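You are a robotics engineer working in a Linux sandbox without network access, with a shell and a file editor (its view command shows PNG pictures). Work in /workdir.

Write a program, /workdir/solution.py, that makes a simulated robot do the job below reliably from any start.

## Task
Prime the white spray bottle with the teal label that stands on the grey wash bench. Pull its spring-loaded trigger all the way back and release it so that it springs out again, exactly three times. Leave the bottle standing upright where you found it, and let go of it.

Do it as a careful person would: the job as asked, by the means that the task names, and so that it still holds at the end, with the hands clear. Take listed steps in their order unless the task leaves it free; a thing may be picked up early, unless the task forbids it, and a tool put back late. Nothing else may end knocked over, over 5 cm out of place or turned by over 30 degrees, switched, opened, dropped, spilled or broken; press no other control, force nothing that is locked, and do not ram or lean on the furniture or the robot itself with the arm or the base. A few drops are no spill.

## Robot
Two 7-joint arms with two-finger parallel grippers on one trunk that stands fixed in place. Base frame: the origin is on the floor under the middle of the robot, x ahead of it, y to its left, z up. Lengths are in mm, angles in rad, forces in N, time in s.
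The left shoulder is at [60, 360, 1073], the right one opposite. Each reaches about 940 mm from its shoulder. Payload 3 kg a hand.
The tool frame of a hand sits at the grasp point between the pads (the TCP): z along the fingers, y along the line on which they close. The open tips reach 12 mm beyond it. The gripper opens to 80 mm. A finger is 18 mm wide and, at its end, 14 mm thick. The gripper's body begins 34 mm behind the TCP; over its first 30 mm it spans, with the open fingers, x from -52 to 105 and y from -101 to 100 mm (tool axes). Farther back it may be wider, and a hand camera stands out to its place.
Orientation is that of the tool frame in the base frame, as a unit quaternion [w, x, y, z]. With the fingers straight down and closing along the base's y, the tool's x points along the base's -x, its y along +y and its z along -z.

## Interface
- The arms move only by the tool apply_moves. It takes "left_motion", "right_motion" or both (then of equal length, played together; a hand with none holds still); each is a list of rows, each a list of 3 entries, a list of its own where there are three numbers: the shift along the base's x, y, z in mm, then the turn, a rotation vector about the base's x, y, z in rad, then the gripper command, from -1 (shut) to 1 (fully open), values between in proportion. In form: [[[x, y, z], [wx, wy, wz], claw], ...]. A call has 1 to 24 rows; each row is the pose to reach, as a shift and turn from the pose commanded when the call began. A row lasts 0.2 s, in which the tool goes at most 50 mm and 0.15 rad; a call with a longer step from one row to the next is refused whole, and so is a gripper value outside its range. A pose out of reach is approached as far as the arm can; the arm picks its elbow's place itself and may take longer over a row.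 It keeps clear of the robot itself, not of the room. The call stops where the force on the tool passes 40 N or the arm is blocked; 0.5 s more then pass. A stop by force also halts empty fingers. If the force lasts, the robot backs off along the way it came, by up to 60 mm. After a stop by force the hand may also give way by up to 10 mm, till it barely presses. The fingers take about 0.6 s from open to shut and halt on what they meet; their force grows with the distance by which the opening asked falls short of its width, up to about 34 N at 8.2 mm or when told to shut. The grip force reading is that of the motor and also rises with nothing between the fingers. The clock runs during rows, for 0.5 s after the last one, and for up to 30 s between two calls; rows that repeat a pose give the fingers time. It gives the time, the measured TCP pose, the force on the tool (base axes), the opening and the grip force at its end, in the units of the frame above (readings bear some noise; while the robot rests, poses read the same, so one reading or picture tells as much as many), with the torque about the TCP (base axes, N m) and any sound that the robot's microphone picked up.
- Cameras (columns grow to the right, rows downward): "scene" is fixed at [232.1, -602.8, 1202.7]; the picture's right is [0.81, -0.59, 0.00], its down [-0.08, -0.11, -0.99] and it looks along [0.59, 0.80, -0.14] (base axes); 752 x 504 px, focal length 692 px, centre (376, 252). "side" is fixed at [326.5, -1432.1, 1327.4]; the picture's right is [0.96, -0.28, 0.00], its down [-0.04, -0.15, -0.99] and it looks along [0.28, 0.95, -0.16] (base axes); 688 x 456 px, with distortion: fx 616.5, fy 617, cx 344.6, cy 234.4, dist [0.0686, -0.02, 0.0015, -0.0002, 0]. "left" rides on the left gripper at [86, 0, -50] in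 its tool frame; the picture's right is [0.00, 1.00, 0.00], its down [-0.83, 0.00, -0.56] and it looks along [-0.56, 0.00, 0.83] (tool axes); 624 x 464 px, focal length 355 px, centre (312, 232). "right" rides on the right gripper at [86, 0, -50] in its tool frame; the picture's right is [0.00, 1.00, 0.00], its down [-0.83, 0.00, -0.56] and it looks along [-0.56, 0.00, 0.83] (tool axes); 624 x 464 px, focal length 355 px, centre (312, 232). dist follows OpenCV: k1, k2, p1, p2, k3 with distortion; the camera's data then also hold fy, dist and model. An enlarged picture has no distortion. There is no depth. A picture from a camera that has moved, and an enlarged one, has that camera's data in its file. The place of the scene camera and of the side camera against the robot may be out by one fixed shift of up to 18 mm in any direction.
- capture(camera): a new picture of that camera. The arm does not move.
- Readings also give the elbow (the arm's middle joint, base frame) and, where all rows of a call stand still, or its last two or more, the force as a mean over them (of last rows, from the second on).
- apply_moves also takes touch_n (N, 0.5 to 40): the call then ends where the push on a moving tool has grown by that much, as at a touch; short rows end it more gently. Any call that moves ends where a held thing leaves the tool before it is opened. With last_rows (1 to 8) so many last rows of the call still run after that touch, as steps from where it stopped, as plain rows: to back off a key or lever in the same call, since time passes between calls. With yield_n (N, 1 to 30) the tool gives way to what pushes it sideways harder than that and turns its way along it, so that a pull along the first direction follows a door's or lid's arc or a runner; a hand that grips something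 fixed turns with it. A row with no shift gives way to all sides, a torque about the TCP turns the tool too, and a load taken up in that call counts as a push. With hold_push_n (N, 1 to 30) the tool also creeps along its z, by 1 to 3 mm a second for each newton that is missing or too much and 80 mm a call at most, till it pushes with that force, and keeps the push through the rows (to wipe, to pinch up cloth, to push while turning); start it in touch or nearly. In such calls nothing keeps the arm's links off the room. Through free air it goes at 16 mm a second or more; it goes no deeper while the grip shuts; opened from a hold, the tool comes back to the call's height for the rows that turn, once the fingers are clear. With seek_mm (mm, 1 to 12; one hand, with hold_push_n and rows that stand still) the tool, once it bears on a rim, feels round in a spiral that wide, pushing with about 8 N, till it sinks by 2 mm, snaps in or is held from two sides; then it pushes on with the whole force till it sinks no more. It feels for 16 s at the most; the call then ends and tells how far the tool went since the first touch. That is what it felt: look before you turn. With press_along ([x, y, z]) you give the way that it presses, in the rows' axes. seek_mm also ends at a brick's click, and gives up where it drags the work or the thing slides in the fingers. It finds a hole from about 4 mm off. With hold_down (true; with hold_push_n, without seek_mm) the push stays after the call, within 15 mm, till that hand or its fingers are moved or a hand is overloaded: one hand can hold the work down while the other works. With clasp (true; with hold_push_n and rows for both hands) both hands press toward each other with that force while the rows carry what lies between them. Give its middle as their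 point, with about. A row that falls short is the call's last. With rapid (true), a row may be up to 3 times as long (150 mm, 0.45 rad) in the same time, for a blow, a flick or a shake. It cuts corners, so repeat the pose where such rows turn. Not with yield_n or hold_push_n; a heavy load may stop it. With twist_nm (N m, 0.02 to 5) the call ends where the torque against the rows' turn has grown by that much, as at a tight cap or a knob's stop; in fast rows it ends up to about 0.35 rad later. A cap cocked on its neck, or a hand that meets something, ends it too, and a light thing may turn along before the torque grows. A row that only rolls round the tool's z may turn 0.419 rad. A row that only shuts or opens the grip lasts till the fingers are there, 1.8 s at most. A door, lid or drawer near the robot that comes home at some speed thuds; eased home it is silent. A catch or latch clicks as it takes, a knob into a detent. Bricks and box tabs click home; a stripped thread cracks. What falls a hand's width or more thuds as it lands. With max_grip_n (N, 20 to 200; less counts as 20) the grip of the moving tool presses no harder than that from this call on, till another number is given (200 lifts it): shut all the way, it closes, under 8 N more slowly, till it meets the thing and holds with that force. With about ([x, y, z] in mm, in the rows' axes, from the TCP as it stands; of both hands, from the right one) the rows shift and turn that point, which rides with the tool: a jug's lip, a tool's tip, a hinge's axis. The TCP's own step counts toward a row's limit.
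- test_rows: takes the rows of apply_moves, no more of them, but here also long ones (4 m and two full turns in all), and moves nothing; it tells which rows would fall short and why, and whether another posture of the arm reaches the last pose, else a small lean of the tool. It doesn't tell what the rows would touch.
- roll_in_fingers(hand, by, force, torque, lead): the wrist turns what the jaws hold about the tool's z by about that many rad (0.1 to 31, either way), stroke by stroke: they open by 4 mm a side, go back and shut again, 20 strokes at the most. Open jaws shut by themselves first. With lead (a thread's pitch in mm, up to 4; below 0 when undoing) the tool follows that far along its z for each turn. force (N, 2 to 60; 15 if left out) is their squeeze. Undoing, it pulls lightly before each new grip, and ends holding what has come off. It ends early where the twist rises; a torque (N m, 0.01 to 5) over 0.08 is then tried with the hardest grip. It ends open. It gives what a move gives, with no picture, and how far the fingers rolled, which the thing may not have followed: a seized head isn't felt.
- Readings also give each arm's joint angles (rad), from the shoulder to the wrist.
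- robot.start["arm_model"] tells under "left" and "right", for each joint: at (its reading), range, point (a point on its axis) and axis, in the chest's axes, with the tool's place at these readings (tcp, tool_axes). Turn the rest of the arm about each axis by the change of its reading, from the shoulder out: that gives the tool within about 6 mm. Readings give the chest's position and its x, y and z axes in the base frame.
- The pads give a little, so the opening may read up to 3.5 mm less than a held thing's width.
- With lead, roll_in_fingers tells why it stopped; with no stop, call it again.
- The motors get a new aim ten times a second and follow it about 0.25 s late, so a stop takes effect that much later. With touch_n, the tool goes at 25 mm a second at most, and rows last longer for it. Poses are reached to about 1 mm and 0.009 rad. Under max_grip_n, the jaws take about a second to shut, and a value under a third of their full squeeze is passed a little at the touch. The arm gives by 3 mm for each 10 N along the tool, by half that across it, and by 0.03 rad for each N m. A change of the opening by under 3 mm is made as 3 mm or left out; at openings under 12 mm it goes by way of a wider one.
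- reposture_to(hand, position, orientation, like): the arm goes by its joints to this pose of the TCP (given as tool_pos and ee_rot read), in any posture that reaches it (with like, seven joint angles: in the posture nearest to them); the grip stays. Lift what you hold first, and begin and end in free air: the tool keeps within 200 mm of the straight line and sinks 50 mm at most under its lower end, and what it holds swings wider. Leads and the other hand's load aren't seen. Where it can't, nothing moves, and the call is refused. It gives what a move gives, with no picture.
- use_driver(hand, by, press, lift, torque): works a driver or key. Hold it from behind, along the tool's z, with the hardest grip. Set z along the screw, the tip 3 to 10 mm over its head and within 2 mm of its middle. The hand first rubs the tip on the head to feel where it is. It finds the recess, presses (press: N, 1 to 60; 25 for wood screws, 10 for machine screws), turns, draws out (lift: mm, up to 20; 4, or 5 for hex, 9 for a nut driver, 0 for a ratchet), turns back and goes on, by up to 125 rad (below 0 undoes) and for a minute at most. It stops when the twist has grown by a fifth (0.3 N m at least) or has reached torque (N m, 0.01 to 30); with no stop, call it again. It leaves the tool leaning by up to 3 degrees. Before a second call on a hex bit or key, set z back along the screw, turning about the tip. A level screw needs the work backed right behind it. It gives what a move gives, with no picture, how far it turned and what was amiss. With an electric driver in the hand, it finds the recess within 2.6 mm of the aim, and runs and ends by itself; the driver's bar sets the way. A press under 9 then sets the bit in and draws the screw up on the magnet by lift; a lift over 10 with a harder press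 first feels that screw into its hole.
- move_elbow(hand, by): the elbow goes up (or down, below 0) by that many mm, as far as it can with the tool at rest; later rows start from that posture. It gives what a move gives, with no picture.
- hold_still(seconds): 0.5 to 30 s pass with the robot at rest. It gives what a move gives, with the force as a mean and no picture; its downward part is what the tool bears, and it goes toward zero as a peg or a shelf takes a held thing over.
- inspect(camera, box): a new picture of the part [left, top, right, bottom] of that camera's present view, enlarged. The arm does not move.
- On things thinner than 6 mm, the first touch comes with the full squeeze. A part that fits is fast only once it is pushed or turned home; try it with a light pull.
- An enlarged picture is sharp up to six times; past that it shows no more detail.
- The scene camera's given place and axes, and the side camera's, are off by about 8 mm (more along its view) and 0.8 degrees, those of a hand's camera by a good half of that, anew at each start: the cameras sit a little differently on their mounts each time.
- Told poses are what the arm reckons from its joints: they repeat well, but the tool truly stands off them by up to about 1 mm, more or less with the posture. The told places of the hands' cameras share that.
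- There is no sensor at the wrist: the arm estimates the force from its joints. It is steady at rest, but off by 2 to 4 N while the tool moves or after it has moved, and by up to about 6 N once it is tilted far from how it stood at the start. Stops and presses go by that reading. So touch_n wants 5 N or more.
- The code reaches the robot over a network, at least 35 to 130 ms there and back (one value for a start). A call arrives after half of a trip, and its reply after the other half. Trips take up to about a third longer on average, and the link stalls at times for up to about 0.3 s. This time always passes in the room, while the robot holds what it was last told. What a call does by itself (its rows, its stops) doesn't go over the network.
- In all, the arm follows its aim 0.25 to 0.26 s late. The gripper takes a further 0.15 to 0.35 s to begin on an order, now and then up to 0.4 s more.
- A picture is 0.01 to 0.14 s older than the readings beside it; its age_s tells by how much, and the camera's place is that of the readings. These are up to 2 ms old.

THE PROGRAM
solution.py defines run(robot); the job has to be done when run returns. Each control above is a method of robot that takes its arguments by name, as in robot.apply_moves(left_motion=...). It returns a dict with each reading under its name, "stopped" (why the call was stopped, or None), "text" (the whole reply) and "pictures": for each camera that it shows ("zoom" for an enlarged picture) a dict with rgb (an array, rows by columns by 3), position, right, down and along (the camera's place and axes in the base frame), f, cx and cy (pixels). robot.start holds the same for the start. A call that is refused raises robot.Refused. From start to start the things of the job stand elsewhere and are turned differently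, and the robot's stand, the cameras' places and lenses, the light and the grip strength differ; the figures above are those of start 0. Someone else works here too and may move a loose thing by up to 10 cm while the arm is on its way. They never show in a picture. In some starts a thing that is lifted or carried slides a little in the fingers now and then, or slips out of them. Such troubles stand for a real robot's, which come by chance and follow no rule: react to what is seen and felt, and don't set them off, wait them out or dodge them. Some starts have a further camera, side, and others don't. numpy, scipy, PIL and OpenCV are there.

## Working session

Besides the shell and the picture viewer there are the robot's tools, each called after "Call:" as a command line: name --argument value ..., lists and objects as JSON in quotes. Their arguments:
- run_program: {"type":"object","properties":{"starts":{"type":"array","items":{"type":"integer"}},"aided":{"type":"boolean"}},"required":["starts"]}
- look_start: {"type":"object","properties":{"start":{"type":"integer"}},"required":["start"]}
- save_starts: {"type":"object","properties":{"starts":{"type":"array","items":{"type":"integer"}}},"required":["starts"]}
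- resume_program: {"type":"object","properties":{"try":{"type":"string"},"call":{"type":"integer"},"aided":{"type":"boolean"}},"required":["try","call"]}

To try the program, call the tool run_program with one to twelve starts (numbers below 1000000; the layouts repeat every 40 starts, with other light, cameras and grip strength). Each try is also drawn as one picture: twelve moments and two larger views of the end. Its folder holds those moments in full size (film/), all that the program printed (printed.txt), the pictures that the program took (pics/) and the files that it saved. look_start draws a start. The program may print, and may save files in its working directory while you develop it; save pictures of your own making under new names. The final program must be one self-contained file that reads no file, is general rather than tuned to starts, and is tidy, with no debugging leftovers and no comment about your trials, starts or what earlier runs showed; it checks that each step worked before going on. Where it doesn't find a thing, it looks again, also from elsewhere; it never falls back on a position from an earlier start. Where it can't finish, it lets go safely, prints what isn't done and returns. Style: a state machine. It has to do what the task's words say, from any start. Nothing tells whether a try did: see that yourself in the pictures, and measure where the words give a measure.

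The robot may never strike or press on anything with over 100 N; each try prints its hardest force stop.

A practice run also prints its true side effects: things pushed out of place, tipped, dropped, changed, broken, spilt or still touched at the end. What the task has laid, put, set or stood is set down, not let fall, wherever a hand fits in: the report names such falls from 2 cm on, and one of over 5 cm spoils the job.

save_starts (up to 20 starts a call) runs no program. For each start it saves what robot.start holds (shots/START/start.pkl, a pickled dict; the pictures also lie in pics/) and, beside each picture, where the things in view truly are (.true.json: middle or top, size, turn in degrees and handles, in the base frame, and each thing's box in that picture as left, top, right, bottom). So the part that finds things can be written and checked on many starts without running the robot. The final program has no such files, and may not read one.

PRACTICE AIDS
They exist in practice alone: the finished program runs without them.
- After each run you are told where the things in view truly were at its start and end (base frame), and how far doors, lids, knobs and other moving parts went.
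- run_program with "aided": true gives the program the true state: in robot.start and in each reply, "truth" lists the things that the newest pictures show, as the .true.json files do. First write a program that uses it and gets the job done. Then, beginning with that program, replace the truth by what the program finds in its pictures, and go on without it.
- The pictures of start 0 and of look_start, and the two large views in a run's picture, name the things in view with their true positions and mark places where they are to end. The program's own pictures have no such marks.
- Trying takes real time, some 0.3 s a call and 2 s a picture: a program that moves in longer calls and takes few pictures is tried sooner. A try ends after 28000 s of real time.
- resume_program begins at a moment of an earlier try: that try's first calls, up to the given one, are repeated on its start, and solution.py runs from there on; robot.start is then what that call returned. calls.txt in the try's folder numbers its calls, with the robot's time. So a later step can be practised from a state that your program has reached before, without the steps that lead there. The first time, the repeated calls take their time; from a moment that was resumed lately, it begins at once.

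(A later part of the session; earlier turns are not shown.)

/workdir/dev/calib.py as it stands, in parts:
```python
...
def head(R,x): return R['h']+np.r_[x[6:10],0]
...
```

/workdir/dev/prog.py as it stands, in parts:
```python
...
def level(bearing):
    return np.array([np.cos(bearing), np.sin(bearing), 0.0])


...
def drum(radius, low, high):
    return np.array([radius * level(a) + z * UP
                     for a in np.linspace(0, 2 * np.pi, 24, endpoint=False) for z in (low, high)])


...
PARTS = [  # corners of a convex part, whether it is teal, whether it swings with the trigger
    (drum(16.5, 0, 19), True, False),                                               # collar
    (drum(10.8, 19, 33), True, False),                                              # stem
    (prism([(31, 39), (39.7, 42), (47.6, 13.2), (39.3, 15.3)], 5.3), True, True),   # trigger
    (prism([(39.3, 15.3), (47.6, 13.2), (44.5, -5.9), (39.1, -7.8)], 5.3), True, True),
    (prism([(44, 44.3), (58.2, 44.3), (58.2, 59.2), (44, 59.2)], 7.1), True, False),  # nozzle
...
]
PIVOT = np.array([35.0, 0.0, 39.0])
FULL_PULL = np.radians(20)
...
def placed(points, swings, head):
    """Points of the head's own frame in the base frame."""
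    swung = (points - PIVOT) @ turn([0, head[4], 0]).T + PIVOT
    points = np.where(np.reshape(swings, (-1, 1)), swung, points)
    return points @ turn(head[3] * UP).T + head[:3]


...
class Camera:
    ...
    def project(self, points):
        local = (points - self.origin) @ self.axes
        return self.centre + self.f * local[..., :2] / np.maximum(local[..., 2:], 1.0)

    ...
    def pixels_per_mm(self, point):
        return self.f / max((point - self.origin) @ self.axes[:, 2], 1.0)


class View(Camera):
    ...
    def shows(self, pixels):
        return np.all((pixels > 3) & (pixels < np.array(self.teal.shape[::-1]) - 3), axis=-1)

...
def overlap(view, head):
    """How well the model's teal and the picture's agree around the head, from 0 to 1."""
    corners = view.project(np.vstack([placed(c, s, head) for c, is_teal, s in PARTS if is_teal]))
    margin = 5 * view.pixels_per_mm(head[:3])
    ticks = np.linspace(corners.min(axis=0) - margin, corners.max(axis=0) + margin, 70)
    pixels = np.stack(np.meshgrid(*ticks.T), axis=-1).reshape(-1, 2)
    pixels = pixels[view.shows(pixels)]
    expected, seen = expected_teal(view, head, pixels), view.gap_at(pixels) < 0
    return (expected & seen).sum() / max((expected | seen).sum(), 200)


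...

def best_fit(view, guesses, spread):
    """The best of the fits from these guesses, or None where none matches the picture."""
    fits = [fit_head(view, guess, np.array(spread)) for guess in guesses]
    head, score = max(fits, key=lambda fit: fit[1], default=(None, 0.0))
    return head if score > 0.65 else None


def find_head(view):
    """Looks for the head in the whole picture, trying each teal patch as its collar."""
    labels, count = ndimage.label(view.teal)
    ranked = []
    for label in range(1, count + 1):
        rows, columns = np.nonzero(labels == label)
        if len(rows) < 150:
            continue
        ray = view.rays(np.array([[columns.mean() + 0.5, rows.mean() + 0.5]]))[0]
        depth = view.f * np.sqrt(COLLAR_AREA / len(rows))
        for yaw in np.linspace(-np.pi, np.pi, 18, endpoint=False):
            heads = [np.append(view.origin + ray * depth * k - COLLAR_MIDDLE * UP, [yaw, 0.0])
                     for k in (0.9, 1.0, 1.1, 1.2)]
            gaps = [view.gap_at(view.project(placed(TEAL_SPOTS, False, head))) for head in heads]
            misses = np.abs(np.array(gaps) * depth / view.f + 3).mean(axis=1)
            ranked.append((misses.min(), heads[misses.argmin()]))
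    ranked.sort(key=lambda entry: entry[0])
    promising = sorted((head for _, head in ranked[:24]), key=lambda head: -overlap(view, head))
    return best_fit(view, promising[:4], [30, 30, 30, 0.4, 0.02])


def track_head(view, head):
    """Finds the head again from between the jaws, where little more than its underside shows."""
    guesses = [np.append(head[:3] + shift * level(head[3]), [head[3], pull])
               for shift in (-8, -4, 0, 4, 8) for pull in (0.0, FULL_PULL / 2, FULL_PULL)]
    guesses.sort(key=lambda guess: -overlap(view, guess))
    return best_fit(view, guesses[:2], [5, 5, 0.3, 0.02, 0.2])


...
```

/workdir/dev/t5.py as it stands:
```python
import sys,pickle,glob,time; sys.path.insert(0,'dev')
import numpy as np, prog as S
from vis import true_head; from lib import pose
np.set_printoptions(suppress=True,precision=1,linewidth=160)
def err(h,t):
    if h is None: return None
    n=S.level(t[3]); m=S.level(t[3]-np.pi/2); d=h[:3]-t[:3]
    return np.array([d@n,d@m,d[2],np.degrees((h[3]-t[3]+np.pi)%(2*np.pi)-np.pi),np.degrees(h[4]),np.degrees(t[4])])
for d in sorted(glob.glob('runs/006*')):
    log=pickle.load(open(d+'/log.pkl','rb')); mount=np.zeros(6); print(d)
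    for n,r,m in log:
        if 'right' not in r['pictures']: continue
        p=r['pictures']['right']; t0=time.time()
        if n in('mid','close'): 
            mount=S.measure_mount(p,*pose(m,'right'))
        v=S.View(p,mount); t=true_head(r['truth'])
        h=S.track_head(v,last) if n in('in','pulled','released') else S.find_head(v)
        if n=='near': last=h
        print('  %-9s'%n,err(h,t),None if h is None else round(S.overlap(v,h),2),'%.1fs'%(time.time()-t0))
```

```bash
cd /workdir; python3 - <<'EOF'
s=open('dev/prog.py').read()
s=s.replace("""    corners = view.project(np.vstack([placed(c, s, head) for c, is_teal, s in PARTS if is_teal]))
    margin = 5 * view.pixels_per_mm(head[:3])
    ticks = np.linspace(corners.min(axis=0) - margin, corners.max(axis=0) + margin, 70)
    pixels = np.stack(np.meshgrid(*ticks.T), axis=-1).reshape(-1, 2)
    pixels = pixels[view.shows(pixels)]
""","""    corners = np.clip(view.project(head[:3] + HEAD_ROOM), 0, view.teal.shape[::-1])
    ticks = np.linspace(corners.min(axis=0), corners.max(axis=0), 90)
    pixels = np.stack(np.meshgrid(*ticks.T), axis=-1).reshape(-1, 2)
""")
s=s.replace("PIVOT = np","HEAD_ROOM = drum(62, -10, 62)                   # holds the head whichever way it points\nPIVOT = np",1)
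open('dev/prog.py','w').write(s)
EOF
python3 dev/t5.py
```

```text
runs/006_start1
  survey    [ -3.2  19.5  -5.6 -14.5   0.1  -0. ] 0.86 1.0s
  mid       [-0.5  1.5  0.7 -2.1  0.4 -0. ] 0.93 0.9s
  close     [ 0.5  0.   0.7 -0.4 -0.2 -0. ] 0.93 0.9s
  near      [ 0.6  0.3  0.8  0.1 -0.3 -0. ] 0.92 0.9s
  in        [ 0.2  0.5  0.8  0.5 -0.1 -0. ] 0.79 0.5s
  pulled    [ 0.2  0.7 -0.4  0.8 20.9 20. ] 0.73 0.5s
  released  [-0.2  0.5  0.7  0.1 -0.4 -0. ] 0.74 0.5s
  end       [-0.1  0.5  0.8 -0.2  0.2 -0. ] 0.95 0.9s
runs/006_start10
  survey    [ 3.9  3.7 -4.7 -8.8 -1.2 -0. ] 0.82 0.9s
  mid       [ 0.8  2.1  0.3 -0.6 -0.1 -0. ] 0.92 1.0s
  close     [ 0.2  0.   0.3 -0.1  0.  -0. ] 0.93 1.0s
  near      [-0.4  0.2 -0.3  0.  -0.2 -0. ] 0.93 1.0s
  in        [-0.5  0.2 -0.   0.2 -0.  -0. ] 0.81 0.6s
  pulled    [ 0.2 -0.1 -1.9  1.3 21.2 20. ] 0.74 0.6s
  released  [ 1.3  0.  -2.2 -0.9 -1.  -0. ] 0.73 0.6s
  end       None None 1.0s
runs/006_start11
  survey    [ -1.    6.6  -5.4 -25.3  -0.5  -0. ] 0.87 1.0s
  mid       [ 0.2  1.  -0.3 -1.4 -0.4 -0. ] 0.93 1.0s
  close     [ 0.   1.   0.8  0.3 -0.6 -0. ] 0.95 0.9s
  near      [-0.5 -0.1  0.3  0.5 -0.5 -0. ] 0.96 0.9s
  in        [-0.4 -0.4  0.2 -0.1 -0.3 -0. ] 0.82 0.5s
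  pulled    [ 0.6 -0.4 -0.5 -0.7 21.2 20. ] 0.78 0.6s
  released  [ 0.2 -0.9  0.5 -0.5 -1.1 -0. ] 0.79 0.5s
  end       None None 1.0s
runs/006_start14
  survey    [-3.1  4.  -2.4 -5.1 -1.1 -0. ] 0.91 0.9s
  mid       [ 1.   3.8 -0.7 -1.3 -0.1 -0. ] 0.94 0.9s
  close     [ 0.4  0.1  0.2 -0.3  0.1 -0. ] 0.96 0.9s
  near      [-0.1 -0.1  0.1  0.3 -0.1 -0. ] 0.96 0.9s
  in        [-0.6 -0.1  0.1  0.4 -0.3 -0. ] 0.8 0.5s
  pulled    [-0.3 -1.  -1.3  1.8 21.  20. ] 0.72 0.5s
  released  [-0.2 -0.1 -0.1  0.4 -0.4 -0. ] 0.82 0.5s
  end       [ 1.   0.7  0.2  0.3  0.  -0. ] 0.95 0.9s
runs/006_start18
  survey    [-9.5 18.9 -3.7 -7.  -1.7 -0. ] 0.87 0.8s
  mid       [ 1.   0.6  0.   8.2  1.  -0. ] 0.93 0.9s
  close     [-0.2  0.6  0.8  0.2 -0.1 -0. ] 0.95 0.9s
  near      [-0.4  1.   0.4  0.7 -0.4 -0. ] 0.95 0.9s
  in        [-0.8  0.6  0.2  0.6 -0.3 -0. ] 0.82 0.5s
  pulled    [-0.2 -0.2 -0.7  1.6 20.9 20. ] 0.73 0.6s
  released  [-0.6 -0.1  0.3 -0.4 -2.  -0. ] 0.82 0.6s
  end       None None 0.9s
runs/006_start2
  survey    [ -0.9   1.   -3.4 -20.5  -0.2  -0. ] 0.85 0.8s
  mid       [-1.   0.7  0.1  6.6  1.2 -0. ] 0.93 0.8s
  close     [-1.1  0.9  0.6 -0.2 -0.3 -0. ] 0.96 0.8s
  near      [-0.9  0.7  0.1 -0.2 -0.5 -0. ] 0.96 0.8s
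  in        [-0.5  0.1  0.1 -0.3 -0.2 -0. ] 0.86 0.5s
  pulled    [ 0.2  0.   0.1 -1.3 21.2 20. ] 0.84 0.5s
  released  [-0.  -0.2  0.2 -1.1 -1.1 -0. ] 0.86 0.5s
  end       [ -0.9 -18.    0.2   2.1   0.5  -0. ] 0.94 0.9s
runs/006_start20
  survey    [  1.2   9.9  -1.9 -14.2   0.6  -0. ] 0.89 1.0s
  mid       [ 0.2  1.9  0.8 -1.6 -0.4 -0. ] 0.91 0.9s
  close     [ 0.3 -0.1  2.   0.1 -0.4 -0. ] 0.94 0.9s
  near      [-0.  -0.2  1.5  0.6 -0.2 -0. ] 0.94 0.9s
  in        [-0.3 -0.5  1.3  0.4 -0.4 -0. ] 0.78 0.5s
  pulled    [ 0.7 -1.1 -0.4  0.4 21.2 20. ] 0.78 0.6s
  released  [ 0.4 -0.8  0.1  0.3 -0.9 -0. ] 0.73 0.5s
  end       None None 0.7s
runs/006_start28
  survey    [ 2.4 -3.5  1.5 -1.5  0.5 -0. ] 0.89 0.8s
  mid       [-0.3  0.1 -0.7  0.7 -0.5 -0. ] 0.94 0.9s
  close     [-0.4  0.6  0.9 -0.4 -0.3 -0. ] 0.94 0.8s
  near      [-0.7  0.5  0.7  0.1 -0.6 -0. ] 0.94 0.8s
  in        [-0.7 -0.2  0.7 -0.2 -0.3 -0. ] 0.73 0.5s
  pulled    [ 0.5 -1.  -1.  -0.1 21.2 20. ] 0.72 0.5s
  released  [-0.2  0.2 -0.   0.8 -0.2 -0. ] 0.7 0.5s
  end       None None 0.9s
runs/006_start4
  survey    [  0.6   4.7  -2.4 -19.1  -1.2  -0. ] 0.87 0.8s
  mid       [-0.4  1.8 -0.7 -0.7 -0.2 -0. ] 0.94 0.8s
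  close     [-1.1  0.9  0.3  0.3 -0.4 -0. ] 0.95 0.9s
  near      [-1.1  0.5  0.1  0.1 -0.4 -0. ] 0.96 0.8s
  in        [-0.8 -0.1  0.  -0.6 -0.4 -0. ] 0.74 0.5s
  pulled    [-0.1  0.2 -0.7 -1.2 21.1 20. ] 0.77 0.5s
  released  [ 1.1 -0.7 -1.2 -0.5 -0.  -0. ] 0.71 0.6s
  end       None None 1.0s
runs/006_start5
  survey    [-1.8 21.5  1.  -6.1 -0.3 -0. ] 0.91 0.9s
  mid       [ 0.2  3.2  0.6 -0.5 -0.4 -0. ] 0.95 0.9s
  close     [ 0.1  0.4  1.4 -0.1 -0.2 -0. ] 0.93 0.9s
  near      [-0.1  0.6  1.3  0.3 -0.3 -0. ] 0.94 0.9s
  in        [-0.2  0.4  1.1  0.1 -0.4 -0. ] 0.8 0.5s
  pulled    [ 0.3 -0.3  0.3 -0.8 21.1 20. ] 0.8 0.5s
  released  [ 0.6  0.5  0.7 -0.8 -0.9 -0. ] 0.78 0.5s
  end       None None 0.9s
```

```bash
cd /workdir; python3 - <<'EOF'
s=open('dev/prog.py').read()
s=s.replace('''def best_fit(view, guesses, spread):
    """The best of the fits from these guesses, or None where none matches the picture."""''','''def best_fit(view, guesses, spread, least):
    """The best of the fits from these guesses, or None where its overlap is under least."""''')
s=s.replace("return head if score > 0.65 else None","return head if score > least else None")
s=s.replace("[30, 30, 30, 0.4, 0.02])","[30, 30, 30, 0.4, 0.02], least=0.68)").replace("[5, 5, 0.3, 0.02, 0.2])","[5, 5, 0.3, 0.02, 0.2], least=0.5)")
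open('dev/prog.py','w').write(s)
EOF
cat > dev/wrap.py <<'EOF'


# ======== development wrapper
import pickle as _pk
_run = run
def run(robot):
    out = open('out.txt', 'w'); st = {}; pics = []
    def P(*a): print(*a, file=out, flush=True)
    def th(truth):
        T = {t['name']: t for t in truth or []}
        if 'spray bottle trigger' not in T: return None
        t = T['spray bottle trigger']; n = np.cross([0, 0, -1.], t['axis']); n /= np.linalg.norm(n)
        st['tilt'] = T.get('spray bottle', {}).get('tilt')
        return np.r_[np.array(t['pivot']) - 35 * n - [0, 0, 39], np.arctan2(n[1], n[0]), np.radians(t['now'])]
    def rel(h, t):
        d = h[:3] - t[:3]
        return '%.1f %.1f %.1f y%.1f a%.1f' % (d @ level(t[3]), d @ level(t[3] - np.pi / 2), d[2], np.degrees((h[3] - t[3] + np.pi) % (2 * np.pi) - np.pi), np.degrees(h[4]))
    class W:
        start = robot.start; Refused = robot.Refused
        def __getattr__(s, name):
            def call(**k):
                r = getattr(robot, name)(**k)
                t = th(r.get('truth'))
                if t is not None: st['t'] = t; st.setdefault('t0', t)
                if name == 'capture': pics.append((st.get('state'), r, st.get('last'))); return r
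                if 'time' in r:
                    st['last'] = r; h = st.get('hand', 'right')
                    P('  %-12s t%.1f' % (name, r['time']), r[h + '_tool_pos'], 'w%.1f g%.0f' % (r[h + '_gripper_width'], r[h + '_finger_force']), 'F', r[h + '_contact_force'], r.get('heard') or '', r['stopped'] or '', ('| ' + rel(t, st['t0']) + ' tilt %s' % st['tilt']) if t is not None else '', r[h + '_joint angles'] if st.get('state') in ('search', 'approach', 'enter') else '')
                    if POLL and t is not None and st.get('state') in ('pull', 'release') and name == 'apply_moves':
                        v = []
                        for _ in range(POLL):
                            q = robot.test_rows(right_motion=[[[0, 0, 0], [0, 0, 0], 1]]); u = th(q['truth'])
                            v.append('%d/%d' % (round(np.degrees(u[4])), round((u[:3] - st['t0'][:3]) @ level(u[3]))))
                        P('     poll', ' '.join(v))
                else: P('  ', name, r['text'][:200])
                return r
            return call
    g = globals(); bf = g['best_fit']; mm = g['measure_mount']
    def best_fit(view, *a, **k):
        h = bf(view, *a, **k)
        P('    FIT', None if h is None else '%s ov%.2f %s' % (np.round(h[:3], 1), overlap(view, h), rel(h, st['t']) if 't' in st else 'y%.1f a%.1f' % tuple(np.degrees(h[3:]))))
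        return h
    def measure_mount(*a):
        m = mm(*a); P('    MOUNT', None if m is None else np.round(m * [1, 1, 1, 57, 57, 57], 1)); return m
    g['best_fit'] = best_fit; g['measure_mount'] = measure_mount
    for s in State:
        n = s.name.lower()
        if hasattr(Priming, n):
            def wrap(f, n):
                def w(self):
                    st['state'] = n; st['hand'] = self.arm.name if self.arm else 'right'; P(n.upper()); return f(self)
                return w
            setattr(Priming, n, wrap(getattr(Priming, n), n))
    try: _run(W())
    finally:
        g['best_fit'] = bf; g['measure_mount'] = mm
        _pk.dump(pics, open('log.pkl', 'wb'))
POLL = 0
EOF
cat dev/prog.py dev/wrap.py > solution.py; python3 -c "import solution"
```

```text
(no output)
```

Call:
run_program --starts '[41,58,68]' --aided true

```text
start 41: the program ran to its end; ended at 50 s after 45 calls; force stops 0; side effects: none; picture: runs/011_start41/film.png
truly, at the start (base frame, mm): spray bottle trigger middle [807.0, -29.0, 1085.0], turned to -0.0 degrees (shut 0.0, open 20.0); spray bottle middle [833.0, -55.0, 995.0], turned -45.0 degrees; face cloth middle [961.0, 193.0, 869.0], its own corners [[976.0, 374.0, 863.0], [789.0, 181.0, 863.0], [972.0, 41.0, 863.0], [1124.0, 168.0, 863.0]], 73% lying open; washing machine start button middle [543.0, 211.0, 760.0], slid to -0.0 (shut 0.0, open 2.0); washing machine power button middle [469.0, 285.0, 760.0], slid to -0.0 (shut 0.0, open 2.0)
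truly, at the end (base frame, mm): spray bottle trigger middle [803.0, -26.0, 1085.0], turned to -0.0 degrees (shut 0.0, open 20.0); spray bottle middle [829.0, -52.0, 995.0], turned -44.0 degrees; nail brush middle [1032.0, -42.0, 877.0], turned -35.0 degrees; hand towel middle [552.0, 580.0, 861.0], its own corners [[307.0, 525.0, 853.0], [314.0, 519.0, 859.0], [315.0, 514.0, 864.0], [323.0, 532.0, 870.0]], 26% lying open; washing machine program dial middle [353.0, 389.0, 776.0], turned to -0.0 degrees (shut 0.0, open 315.0); washing machine power button middle [469.0, 285.0, 760.0], slid to -0.0 (shut 0.0, open 2.0)
truly, parts that move: spray bottle trigger turns from 0 (shut) to 20 (open) degrees: -0 at the start, -0 to 20 on the way, -0 at the end; washing machine start button slides from 0 (shut) to 2 (open) mm: -0 at the start, -0 to -0 on the way, -0 at the end; washing machine power button slides from 0 (shut) to 2 (open) mm: -0 at the start, -0 to -0 on the way, -0 at the end; washing machine program dial turns from 0 (shut) to 315 (open) degrees: -0 at the start, -0 to -0 on the way, -0 at the end
Pull 1: jaws at 52.8 mm
Pull 2: jaws at 52.8 mm
Pull 3: jaws at 52.8 mm
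Done: 3 pulls; the bottle stands free, 4 mm from where it stood.

start 58: the program ran to its end; ended at 56 s after 47 calls; force stops 0; side effects: none; picture: runs/011_start58/film.png
truly, at the start (base frame, mm): spray bottle trigger middle [877.0, 42.0, 1085.0], turned to -0.0 degrees (shut 0.0, open 20.0); spray bottle middle [903.0, 16.0, 995.0], turned -45.0 degrees; washing machine start button middle [614.0, 281.0, 760.0], slid to -0.0 (shut 0.0, open 2.0); washing machine power button middle [539.0, 355.0, 760.0], slid to -0.0 (shut 0.0, open 2.0)
truly, at the end (base frame, mm): spray bottle trigger middle [875.0, 42.0, 1085.0], turned to -0.0 degrees (shut 0.0, open 20.0); spray bottle middle [901.0, 17.0, 995.0], turned -45.0 degrees; nail brush middle [1103.0, 28.0, 877.0], turned -35.0 degrees; washing machine program dial middle [424.0, 459.0, 776.0], turned to -0.0 degrees (shut 0.0, open 315.0); washing machine power button middle [539.0, 355.0, 760.0], slid to -0.0 (shut 0.0, open 2.0)
truly, parts that move: spray bottle trigger turns from 0 (shut) to 20 (open) degrees: -0 at the start, -0 to 20 on the way, -0 at the end; washing machine start button slides from 0 (shut) to 2 (open) mm: -0 at the start, -0 to -0 on the way, -0 at the end; washing machine power button slides from 0 (shut) to 2 (open) mm: -0 at the start, -0 to -0 on the way, -0 at the end; washing machine program dial turns from 0 (shut) to 315 (open) degrees: -0 at the start, -0 to -0 on the way, -0 at the end
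Pull 1: jaws at 52.5 mm
Pull 2: jaws at 52.6 mm
Pull 3: jaws at 52.6 mm
Done: 3 pulls; the bottle stands free, 3 mm from where it stood.

start 68: the program ran to its end; ended at 49 s after 45 calls; force stops 0; side effects: none; picture: runs/011_start68/film.png
truly, at the start (base frame, mm): spray bottle trigger middle [807.0, 42.0, 1085.0], turned to -0.0 degrees (shut 0.0, open 20.0); spray bottle middle [833.0, 16.0, 995.0], turned -45.0 degrees; washing machine start button middle [543.0, 281.0, 760.0], slid to -0.0 (shut 0.0, open 2.0); washing machine power button middle [469.0, 356.0, 760.0], slid to -0.0 (shut 0.0, open 2.0)
truly, at the end (base frame, mm): spray bottle trigger middle [803.0, 44.0, 1085.0], turned to -0.0 degrees (shut 0.0, open 20.0); spray bottle middle [829.0, 18.0, 995.0], turned -45.0 degrees; nail brush middle [1032.0, 28.0, 877.0], turned -35.0 degrees; washing machine power button middle [469.0, 356.0, 760.0], slid to -0.0 (shut 0.0, open 2.0); washing machine program dial middle [353.0, 459.0, 776.0], turned to -0.0 degrees (shut 0.0, open 315.0)
truly, parts that move: spray bottle trigger turns from 0 (shut) to 20 (open) degrees: -0 at the start, -0 to 20 on the way, -0 at the end; washing machine start button slides from 0 (shut) to 2 (open) mm: -0 at the start, -0 to -0 on the way, -0 at the end; washing machine power button slides from 0 (shut) to 2 (open) mm: -0 at the start, -0 to -0 on the way, -0 at the end; washing machine program dial turns from 0 (shut) to 315 (open) degrees: -0 at the start, -0 to -0 on the way, -0 at the end
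Pull 1: jaws at 52.4 mm
Pull 2: jaws at 52.1 mm
Pull 3: jaws at 52.7 mm
Done: 3 pulls; the bottle stands free, 5 mm from where it stood.
```

```bash
cd /workdir; cat runs/011_start58/out.txt; cat runs/011_start68/out.txt
```

```text
SEARCH
  apply_moves  t1.4 [641.2, -236.1, 1186.5] w80.0 g0 F [-0.7, 2.0, 1.1]   | 0.0 0.0 0.0 y0.0 a-0.0 tilt 0 [0.133, 0.101, 0.082, 1.644, -0.009, 1.398, 0.216]
  apply_moves  t3.6 [599.5, -250.5, 1230.3] w80.0 g0 F [3.1, 2.9, 0.0]   | 0.0 0.0 0.0 y0.0 a-0.0 tilt None [0.239, -0.349, -0.073, 2.264, 0.433, 0.625, -0.714]
    FIT [ 904.7   18.8 1058.2] ov0.92 3.3 3.2 -10.8 y-6.5 a-0.6
APPROACH
  reposture_to t7.1 [753.4, -81.6, 1143.9] w80.0 g0 F [0.0, 1.8, 3.4]   | 0.0 0.0 0.0 y0.0 a-0.0 tilt 0 [0.49, 0.3, -0.061, 1.744, 1.698, 0.223, -1.787]
    MOUNT [ 0.5  6.2  4.1 -0.2  0.  -0.1]
    FIT [ 904.6   15.4 1068.5] ov0.93 1.0 0.7 -0.5 y-0.3 a1.2
LINE_UP
  apply_moves  t9.7 [808.5, -59.2, 1070.1] w80.0 g0 F [-0.1, 2.5, 2.1]   | 0.0 0.0 0.0 y0.0 a-0.0 tilt 0 
    MOUNT [ 0.2  5.9  4.3 -0.2 -0.  -0.1]
    FIT [ 904.6   14.3 1068.9] ov0.96 0.2 -0.1 -0.1 y-0.4 a-0.1
  apply_moves  t12.0 [844.1, -23.6, 1069.1] w80.0 g0 F [-0.9, 1.4, 1.1]   | 0.0 0.0 0.0 y0.0 a-0.0 tilt 0 
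    FIT [ 904.9   13.8 1068.8] ov0.92 -0.4 -0.2 -0.2 y-0.4 a0.1
  apply_moves  t14.0 [862.6, -6.9, 1070.0] w80.0 g0 F [1.2, 2.5, 1.2]   | 0.0 0.0 0.0 y0.0 a-0.0 tilt 0 
    FIT [ 904.8   13.5 1068.4] ov0.90 -0.5 -0.5 -0.6 y0.1 a0.2
ENTER
   test_rows every row is in reach
  apply_moves  t15.9 [864.8, -4.3, 1069.7] w80.0 g0 F [-1.2, 2.6, 2.0]   | 0.0 0.0 0.0 y0.0 a-0.0 tilt 0 [0.459, 0.813, -0.077, 1.166, 2.091, 0.452, -2.152]
  apply_moves  t17.9 [893.5, 25.6, 1068.8] w80.0 g0 F [-0.5, 1.6, 2.4]   | 0.0 0.0 0.0 y0.0 a-0.0 tilt 0 [0.499, 1.023, -0.119, 0.846, 1.948, 0.386, -1.934]
CENTRE
    FIT [ 905.6   13.4 1068.7] ov0.78 -1.2 -0.0 -0.3 y0.3 a-0.0
  apply_moves  t19.3 [895.1, 23.5, 1070.0] w80.0 g0 F [-0.3, 2.8, 2.8]   | 0.0 0.0 0.0 y0.0 a-0.0 tilt 0 
    FIT [ 905.6   13.7 1069. ] ov0.81 -1.0 0.2 0.0 y0.2 a0.0
PULL
  apply_moves  t21.1 [895.1, 23.4, 1070.2] w70.0 g0 F [-0.4, 2.8, 2.8]   | 0.0 0.0 0.0 y0.0 a-0.0 tilt 0 
  apply_moves  t23.4 [899.5, 19.5, 1069.4] w52.5 g30 F [-1.2, 3.0, 0.3] click  | -2.8 0.2 1.0 y0.4 a20.0 tilt 1 
  hold_still   t24.8 [899.5, 19.6, 1069.4] w52.5 g30 F [-1.1, 2.9, -0.6]   | -2.8 0.2 1.0 y0.4 a20.0 tilt 1 
    FIT [ 906.9   12.  1068.9] ov0.77 -0.3 -0.3 -1.1 y0.5 a21.1
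RELEASE
  apply_moves  t27.6 [899.5, 19.5, 1069.7] w79.5 g0 F [-0.9, 1.8, 1.8]   | 0.0 -0.2 0.0 y-0.4 a-0.0 tilt 0 
  apply_moves  t28.6 [895.1, 23.9, 1070.7] w79.5 g0 F [-0.5, 2.2, 0.3]   | 0.0 -0.2 0.0 y-0.4 a-0.0 tilt 0 
  hold_still   t29.7 [893.9, 24.5, 1070.3] w79.5 g0 F [-0.3, 2.5, 0.7]   | 0.0 -0.2 0.0 y-0.4 a-0.0 tilt 0 
CENTRE
    FIT [ 905.5   13.2 1069.1] ov0.80 -1.3 0.1 0.1 y0.6 a-0.2
PULL
  apply_moves  t31.6 [893.9, 24.5, 1070.2] w71.5 g0 F [-0.5, 2.5, 0.6]   | 0.0 -0.2 0.0 y-0.4 a-0.0 tilt 0 
  apply_moves  t33.1 [899.2, 21.1, 1069.1] w52.7 g28 F [0.2, 2.8, 1.6] click  | -0.7 0.7 0.0 y0.0 a20.0 tilt 0 
  hold_still   t34.5 [899.2, 20.7, 1069.2] w52.6 g28 F [-0.5, 2.8, 1.9]   | -1.4 0.0 0.0 y0.0 a20.0 tilt 0 
    FIT [ 906.2   12.7 1069. ] ov0.79 -0.7 -0.0 -0.0 y0.0 a20.9
RELEASE
  apply_moves  t36.3 [898.7, 20.1, 1070.6] w79.6 g0 F [0.1, 1.9, 1.9]   | -2.1 -0.5 0.0 y0.4 a-0.0 tilt 0 
  apply_moves  t37.1 [894.8, 24.4, 1070.0] w79.6 g0 F [-0.9, 3.7, 1.5]   | -2.1 -0.5 0.0 y0.4 a-0.0 tilt 0 
  hold_still   t38.3 [894.7, 24.4, 1069.6] w79.6 g0 F [-1.0, 3.9, 1.5]   | -2.1 -0.5 0.0 y0.4 a-0.0 tilt 0 
CENTRE
    FIT [ 906.4   12.2 1069.2] ov0.80 -0.5 0.2 0.2 y0.2 a-0.4
PULL
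  apply_moves  t40.0 [894.7, 24.4, 1069.6] w71.6 g0 F [-1.0, 3.9, 1.5]   | -2.1 -0.5 0.0 y0.4 a-0.0 tilt 0 
  apply_moves  t42.3 [898.2, 20.8, 1069.0] w52.6 g30 F [0.4, 4.0, -1.6] click  | -0.7 -0.5 0.0 y0.4 a20.0 tilt 0 
  hold_still   t43.7 [898.2, 20.8, 1069.3] w52.6 g29 F [0.5, 4.0, -3.3]   | -0.7 -0.5 1.0 y0.4 a20.0 tilt 0 
    FIT [ 905.2   12.6 1069. ] ov0.79 -0.8 -0.4 -1.0 y0.1 a21.0
RELEASE
  apply_moves  t46.8 [898.3, 20.9, 1067.9] w79.6 g0 F [-1.3, 3.0, 1.9]   | 2.1 -0.5 0.0 y0.4 a-0.0 tilt 0 
  apply_moves  t47.6 [895.9, 22.1, 1071.9] w79.6 g0 F [-0.5, 1.0, 2.1]   | 2.1 -0.5 0.0 y0.4 a-0.0 tilt 0 
  hold_still   t48.7 [895.8, 22.1, 1071.9] w79.6 g0 F [-0.3, 0.6, 2.6]   | 2.1 -0.5 0.0 y0.4 a-0.0 tilt 0 
CENTRE
    FIT [ 903.8   14.2 1069.2] ov0.82 -1.5 -0.3 0.2 y0.1 a-0.6
  apply_moves  t50.3 [892.7, 25.0, 1069.7] w79.6 g0 F [-1.8, 1.8, 1.5]   | 2.1 -0.5 0.0 y0.4 a-0.0 tilt 0 
    FIT [ 903.7   14.4 1069.1] ov0.81 -1.3 -0.2 0.1 y0.3 a-0.3
WITHDRAW
  apply_moves  t52.6 [878.8, 11.2, 1069.8] w79.6 g0 F [-1.2, 3.3, 0.9]   | 2.1 -0.5 0.0 y0.4 a-0.0 tilt 0 
  apply_moves  t54.4 [850.7, -17.6, 1069.6] w79.6 g0 F [0.4, 2.3, 1.1]   | 2.1 -0.5 0.0 y0.4 a-0.0 tilt 0 
  apply_moves  t55.8 [787.0, -81.4, 1069.7] w79.6 g0 F [0.6, 1.6, 2.7]   | 2.1 -0.5 0.0 y0.4 a-0.0 tilt 0 
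CHECK
    FIT [ 901.9   14.5 1068.9] ov0.93 0.1 -1.4 -0.1 y-1.1 a0.3
SEARCH
  apply_moves  t1.6 [596.2, -202.3, 1153.2] w80.0 g0 F [0.2, -0.1, 0.2]   | 0.0 0.0 0.0 y0.0 a-0.0 tilt 0 [0.202, -0.01, 0.084, 1.868, 0.002, 1.285, 0.286]
  apply_moves  t3.7 [599.8, -250.4, 1229.8] w80.0 g0 F [0.0, 0.4, 0.6]   | 0.0 0.0 0.0 y0.0 a-0.0 tilt 0 [0.321, -0.353, -0.148, 2.267, 0.4, 0.613, -0.691]
    FIT [ 839.1   16.6 1068.8] ov0.87 -1.4 4.7 -0.2 y-2.6 a-0.3
APPROACH
  reposture_to t7.1 [694.4, -93.7, 1154.1] w80.0 g0 F [0.2, -2.2, 3.2]   | 0.0 0.0 0.0 y0.0 a-0.0 tilt 0 [0.499, 0.113, -0.063, 1.958, 1.742, 0.278, -1.874]
    MOUNT [ 0.5 -2.1 -2.6  0.1  0.1  0.4]
    FIT [ 834.9   15.  1067.4] ov0.92 0.5 0.6 -1.6 y-0.8 a0.3
LINE_UP
  apply_moves  t9.5 [738.7, -58.4, 1068.8] w80.0 g0 F [-0.1, -1.4, 2.2]   | 0.0 0.0 0.0 y0.0 a-0.0 tilt 0 
    MOUNT [ 0.6 -2.4 -2.7  0.1  0.1  0.3]
    FIT [ 835.    14.2 1067.9] ov0.91 -0.2 0.1 -1.1 y-0.7 a-0.3
  apply_moves  t11.8 [773.6, -23.2, 1068.6] w80.0 g0 F [-0.5, -2.6, 3.3]   | 0.0 0.0 0.0 y0.0 a-0.0 tilt 0 
    FIT [ 834.8   13.7 1068.5] ov0.91 -0.4 -0.3 -0.5 y-0.1 a-0.3
  apply_moves  t13.8 [792.4, -7.5, 1069.4] w80.0 g0 F [-0.8, -1.9, 2.2]   | 0.0 0.0 0.0 y0.0 a-0.0 tilt 0 
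    FIT [ 834.8   13.5 1067.7] ov0.90 -0.6 -0.4 -1.3 y0.2 a-0.2
ENTER
   test_rows every row is in reach
  apply_moves  t15.5 [795.6, -3.5, 1069.0] w80.0 g0 F [-1.3, -1.8, 3.2]   | 0.0 0.0 0.0 y0.0 a-0.0 tilt 0 [0.499, 0.585, -0.082, 1.515, 2.314, 0.501, -2.402]
  apply_moves  t17.5 [824.3, 23.5, 1068.0] w80.0 g0 F [-1.5, -2.1, 2.0]   | 0.0 0.0 0.0 y0.0 a-0.0 tilt 0 [0.52, 0.719, -0.082, 1.307, 2.265, 0.435, -2.316]
CENTRE
    FIT [ 834.7   13.9 1068. ] ov0.76 -0.2 -0.3 -1.0 y0.0 a-0.1
PULL
  apply_moves  t19.2 [824.2, 23.6, 1068.5] w70.1 g0 F [-1.5, -2.2, 2.2]   | 0.0 0.0 0.0 y0.0 a-0.0 tilt 0 
  apply_moves  t20.8 [828.2, 19.7, 1068.1] w52.4 g27 F [0.6, -0.7, 2.7] click  | -1.4 -1.2 1.0 y0.4 a20.0 tilt 1 
  hold_still   t22.2 [828.2, 19.5, 1068.1] w52.4 g26 F [0.8, -0.8, 2.7]   | -1.4 -1.2 1.0 y0.4 a20.0 tilt 1 
    FIT [ 835.1   12.3 1068.2] ov0.77 -0.2 0.0 -1.8 y0.1 a21.1
RELEASE
  apply_moves  t23.8 [828.7, 19.8, 1068.8] w80.0 g0 F [-1.1, 0.1, 2.0]   | 2.1 -0.5 0.0 y0.4 a-0.0 tilt 0 
  apply_moves  t24.8 [823.5, 24.8, 1068.6] w80.0 g0 F [1.0, -2.2, 2.5]   | 2.8 -1.2 0.0 y0.4 a-0.0 tilt 0 
  hold_still   t25.8 [823.4, 24.8, 1068.6] w80.0 g0 F [0.9, -2.2, 2.6]   | 2.8 -1.2 0.0 y0.4 a-0.0 tilt 0 
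CENTRE
    FIT [ 832.8   15.  1068.2] ov0.77 -0.9 0.3 -0.8 y-0.1 a-0.0
PULL
  apply_moves  t27.5 [823.4, 24.8, 1068.6] w70.1 g0 F [0.8, -2.2, 2.5]   | 2.8 -1.2 0.0 y0.4 a-0.0 tilt 0 
  apply_moves  t29.2 [827.9, 20.5, 1068.2] w52.1 g27 F [-0.7, -0.5, 3.3] click  | -0.7 -0.5 1.0 y0.4 a20.0 tilt 1 
  hold_still   t30.5 [828.0, 20.7, 1068.2] w52.1 g27 F [-0.6, -0.8, 3.2]   | -0.7 -0.5 1.0 y0.4 a20.0 tilt 1 
    FIT [ 834.7   13.1 1068.6] ov0.68 -0.1 -0.4 -1.4 y0.3 a21.1
RELEASE
  apply_moves  t32.3 [827.9, 21.3, 1069.8] w80.0 g0 F [-1.3, 1.1, 4.3]   | 2.8 -1.2 0.0 y0.4 a-0.0 tilt 0 
  apply_moves  t33.2 [821.5, 24.9, 1068.3] w80.0 g0 F [0.5, -1.0, 2.7]   | 4.2 -1.2 0.0 y0.4 a-0.0 tilt 0 
  hold_still   t34.3 [821.5, 25.1, 1068.0] w80.0 g0 F [0.4, -1.1, 2.3]   | 4.2 -1.2 0.0 y0.4 a-0.0 tilt 0 
CENTRE
    FIT [ 831.3   16.2 1068.2] ov0.78 -0.4 0.1 -0.8 y-0.1 a-0.3
  apply_moves  t35.6 [820.7, 26.9, 1069.2] w80.0 g0 F [0.4, -1.4, 2.0]   | 4.2 -1.2 0.0 y0.4 a-0.0 tilt 0 
    FIT [ 831.3   16.4 1068.3] ov0.79 -0.2 0.2 -0.7 y-0.1 a-0.3
PULL
  apply_moves  t37.2 [820.8, 26.8, 1069.4] w70.1 g0 F [0.4, -1.5, 1.9]   | 4.2 -1.2 0.0 y0.4 a-0.0 tilt 0 
  apply_moves  t38.9 [824.3, 23.6, 1069.0] w52.7 g27 F [-0.6, -0.3, 2.1] click  | 4.2 -1.2 0.0 y0.4 a20.0 tilt 0 
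  hold_still   t40.2 [824.4, 23.4, 1069.1] w52.7 g26 F [-0.5, -0.3, 2.4]   | 4.2 -1.2 0.0 y0.4 a20.0 tilt 0 
    FIT [ 831.4   15.6 1068.3] ov0.74 -1.0 -0.2 -0.7 y-1.8 a21.0
RELEASE
  apply_moves  t42.0 [824.4, 23.4, 1069.4] w79.7 g0 F [-0.2, -0.2, 2.0]   | 4.2 -1.2 0.0 y0.4 a-0.0 tilt 0 
  apply_moves  t42.7 [820.6, 26.8, 1069.5] w79.7 g0 F [0.9, -1.6, 1.3]   | 4.2 -1.2 0.0 y0.4 a-0.0 tilt 0 
  hold_still   t43.8 [820.1, 27.3, 1069.5] w79.7 g0 F [1.1, -1.6, 1.4]   | 4.2 -1.2 0.0 y0.4 a-0.0 tilt 0 
CENTRE
    FIT [ 831.3   15.9 1068.2] ov0.75 -0.6 -0.2 -0.8 y0.3 a-0.3
WITHDRAW
  apply_moves  t46.1 [806.3, 12.6, 1069.3] w79.7 g0 F [0.7, 0.3, 1.1]   | 4.2 -1.2 0.0 y0.4 a-0.0 tilt 0 
  apply_moves  t47.7 [778.0, -16.0, 1069.0] w79.7 g0 F [0.9, 1.1, -0.1]   | 4.2 -1.2 0.0 y0.4 a-0.0 tilt 0 
  apply_moves  t49.0 [714.3, -78.7, 1069.4] w79.7 g0 F [0.3, -0.5, 1.8]   | 4.2 -1.2 0.0 y0.4 a-0.0 tilt 0 
CHECK
    FIT [ 831.1   16.9 1068.1] ov0.93 0.2 0.4 -0.9 y-1.5 a-0.2
```

View /workdir/runs/011_start68/film.png

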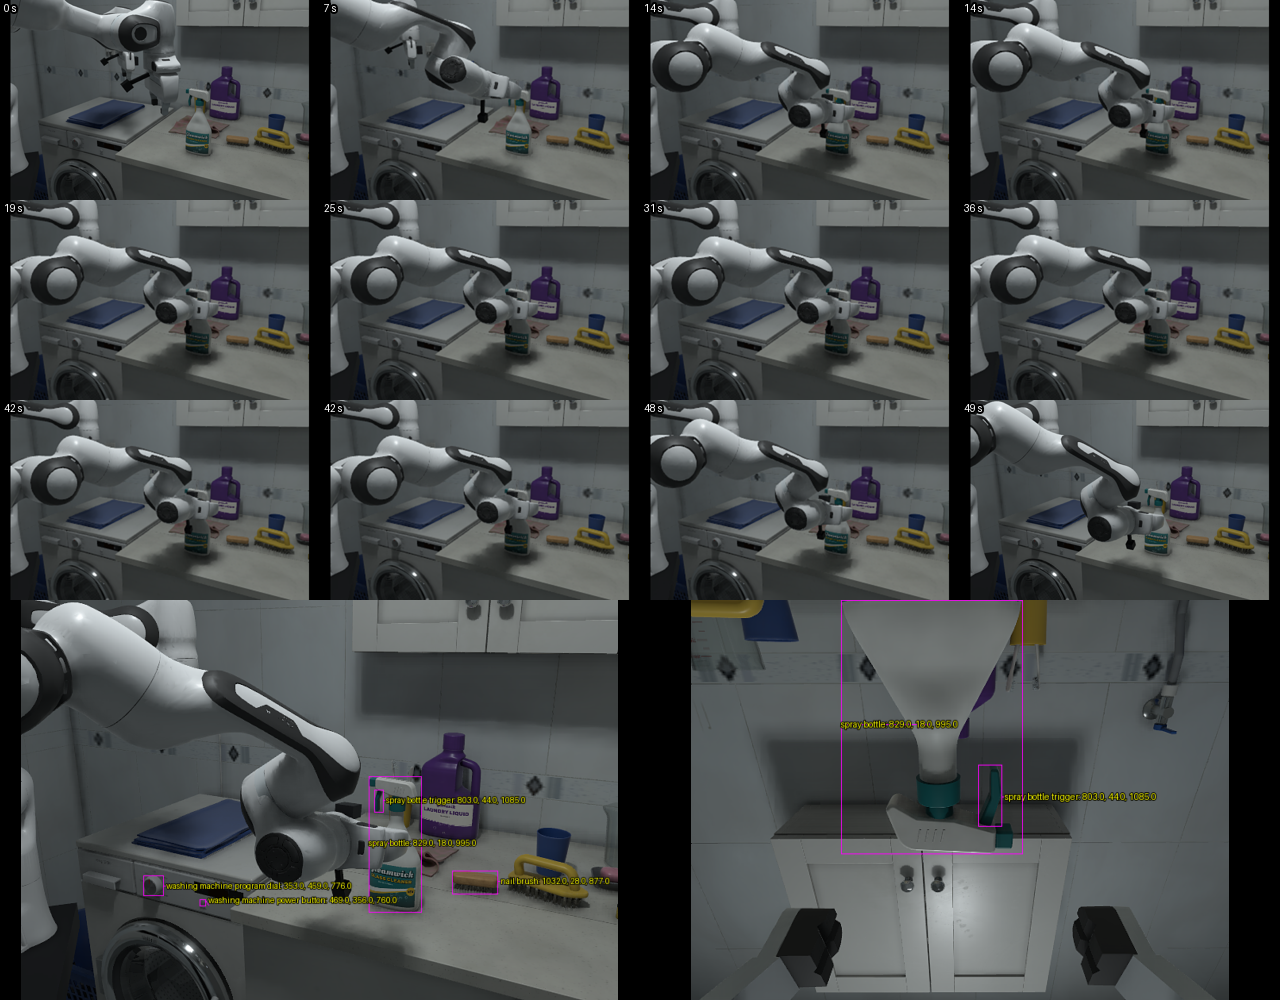

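```bash
cd /workdir; sed -i 's/^POLL = 0/POLL = 6/' dev/wrap.py; cat dev/prog.py dev/wrap.py > solution.py
```

```text
(no output)
```

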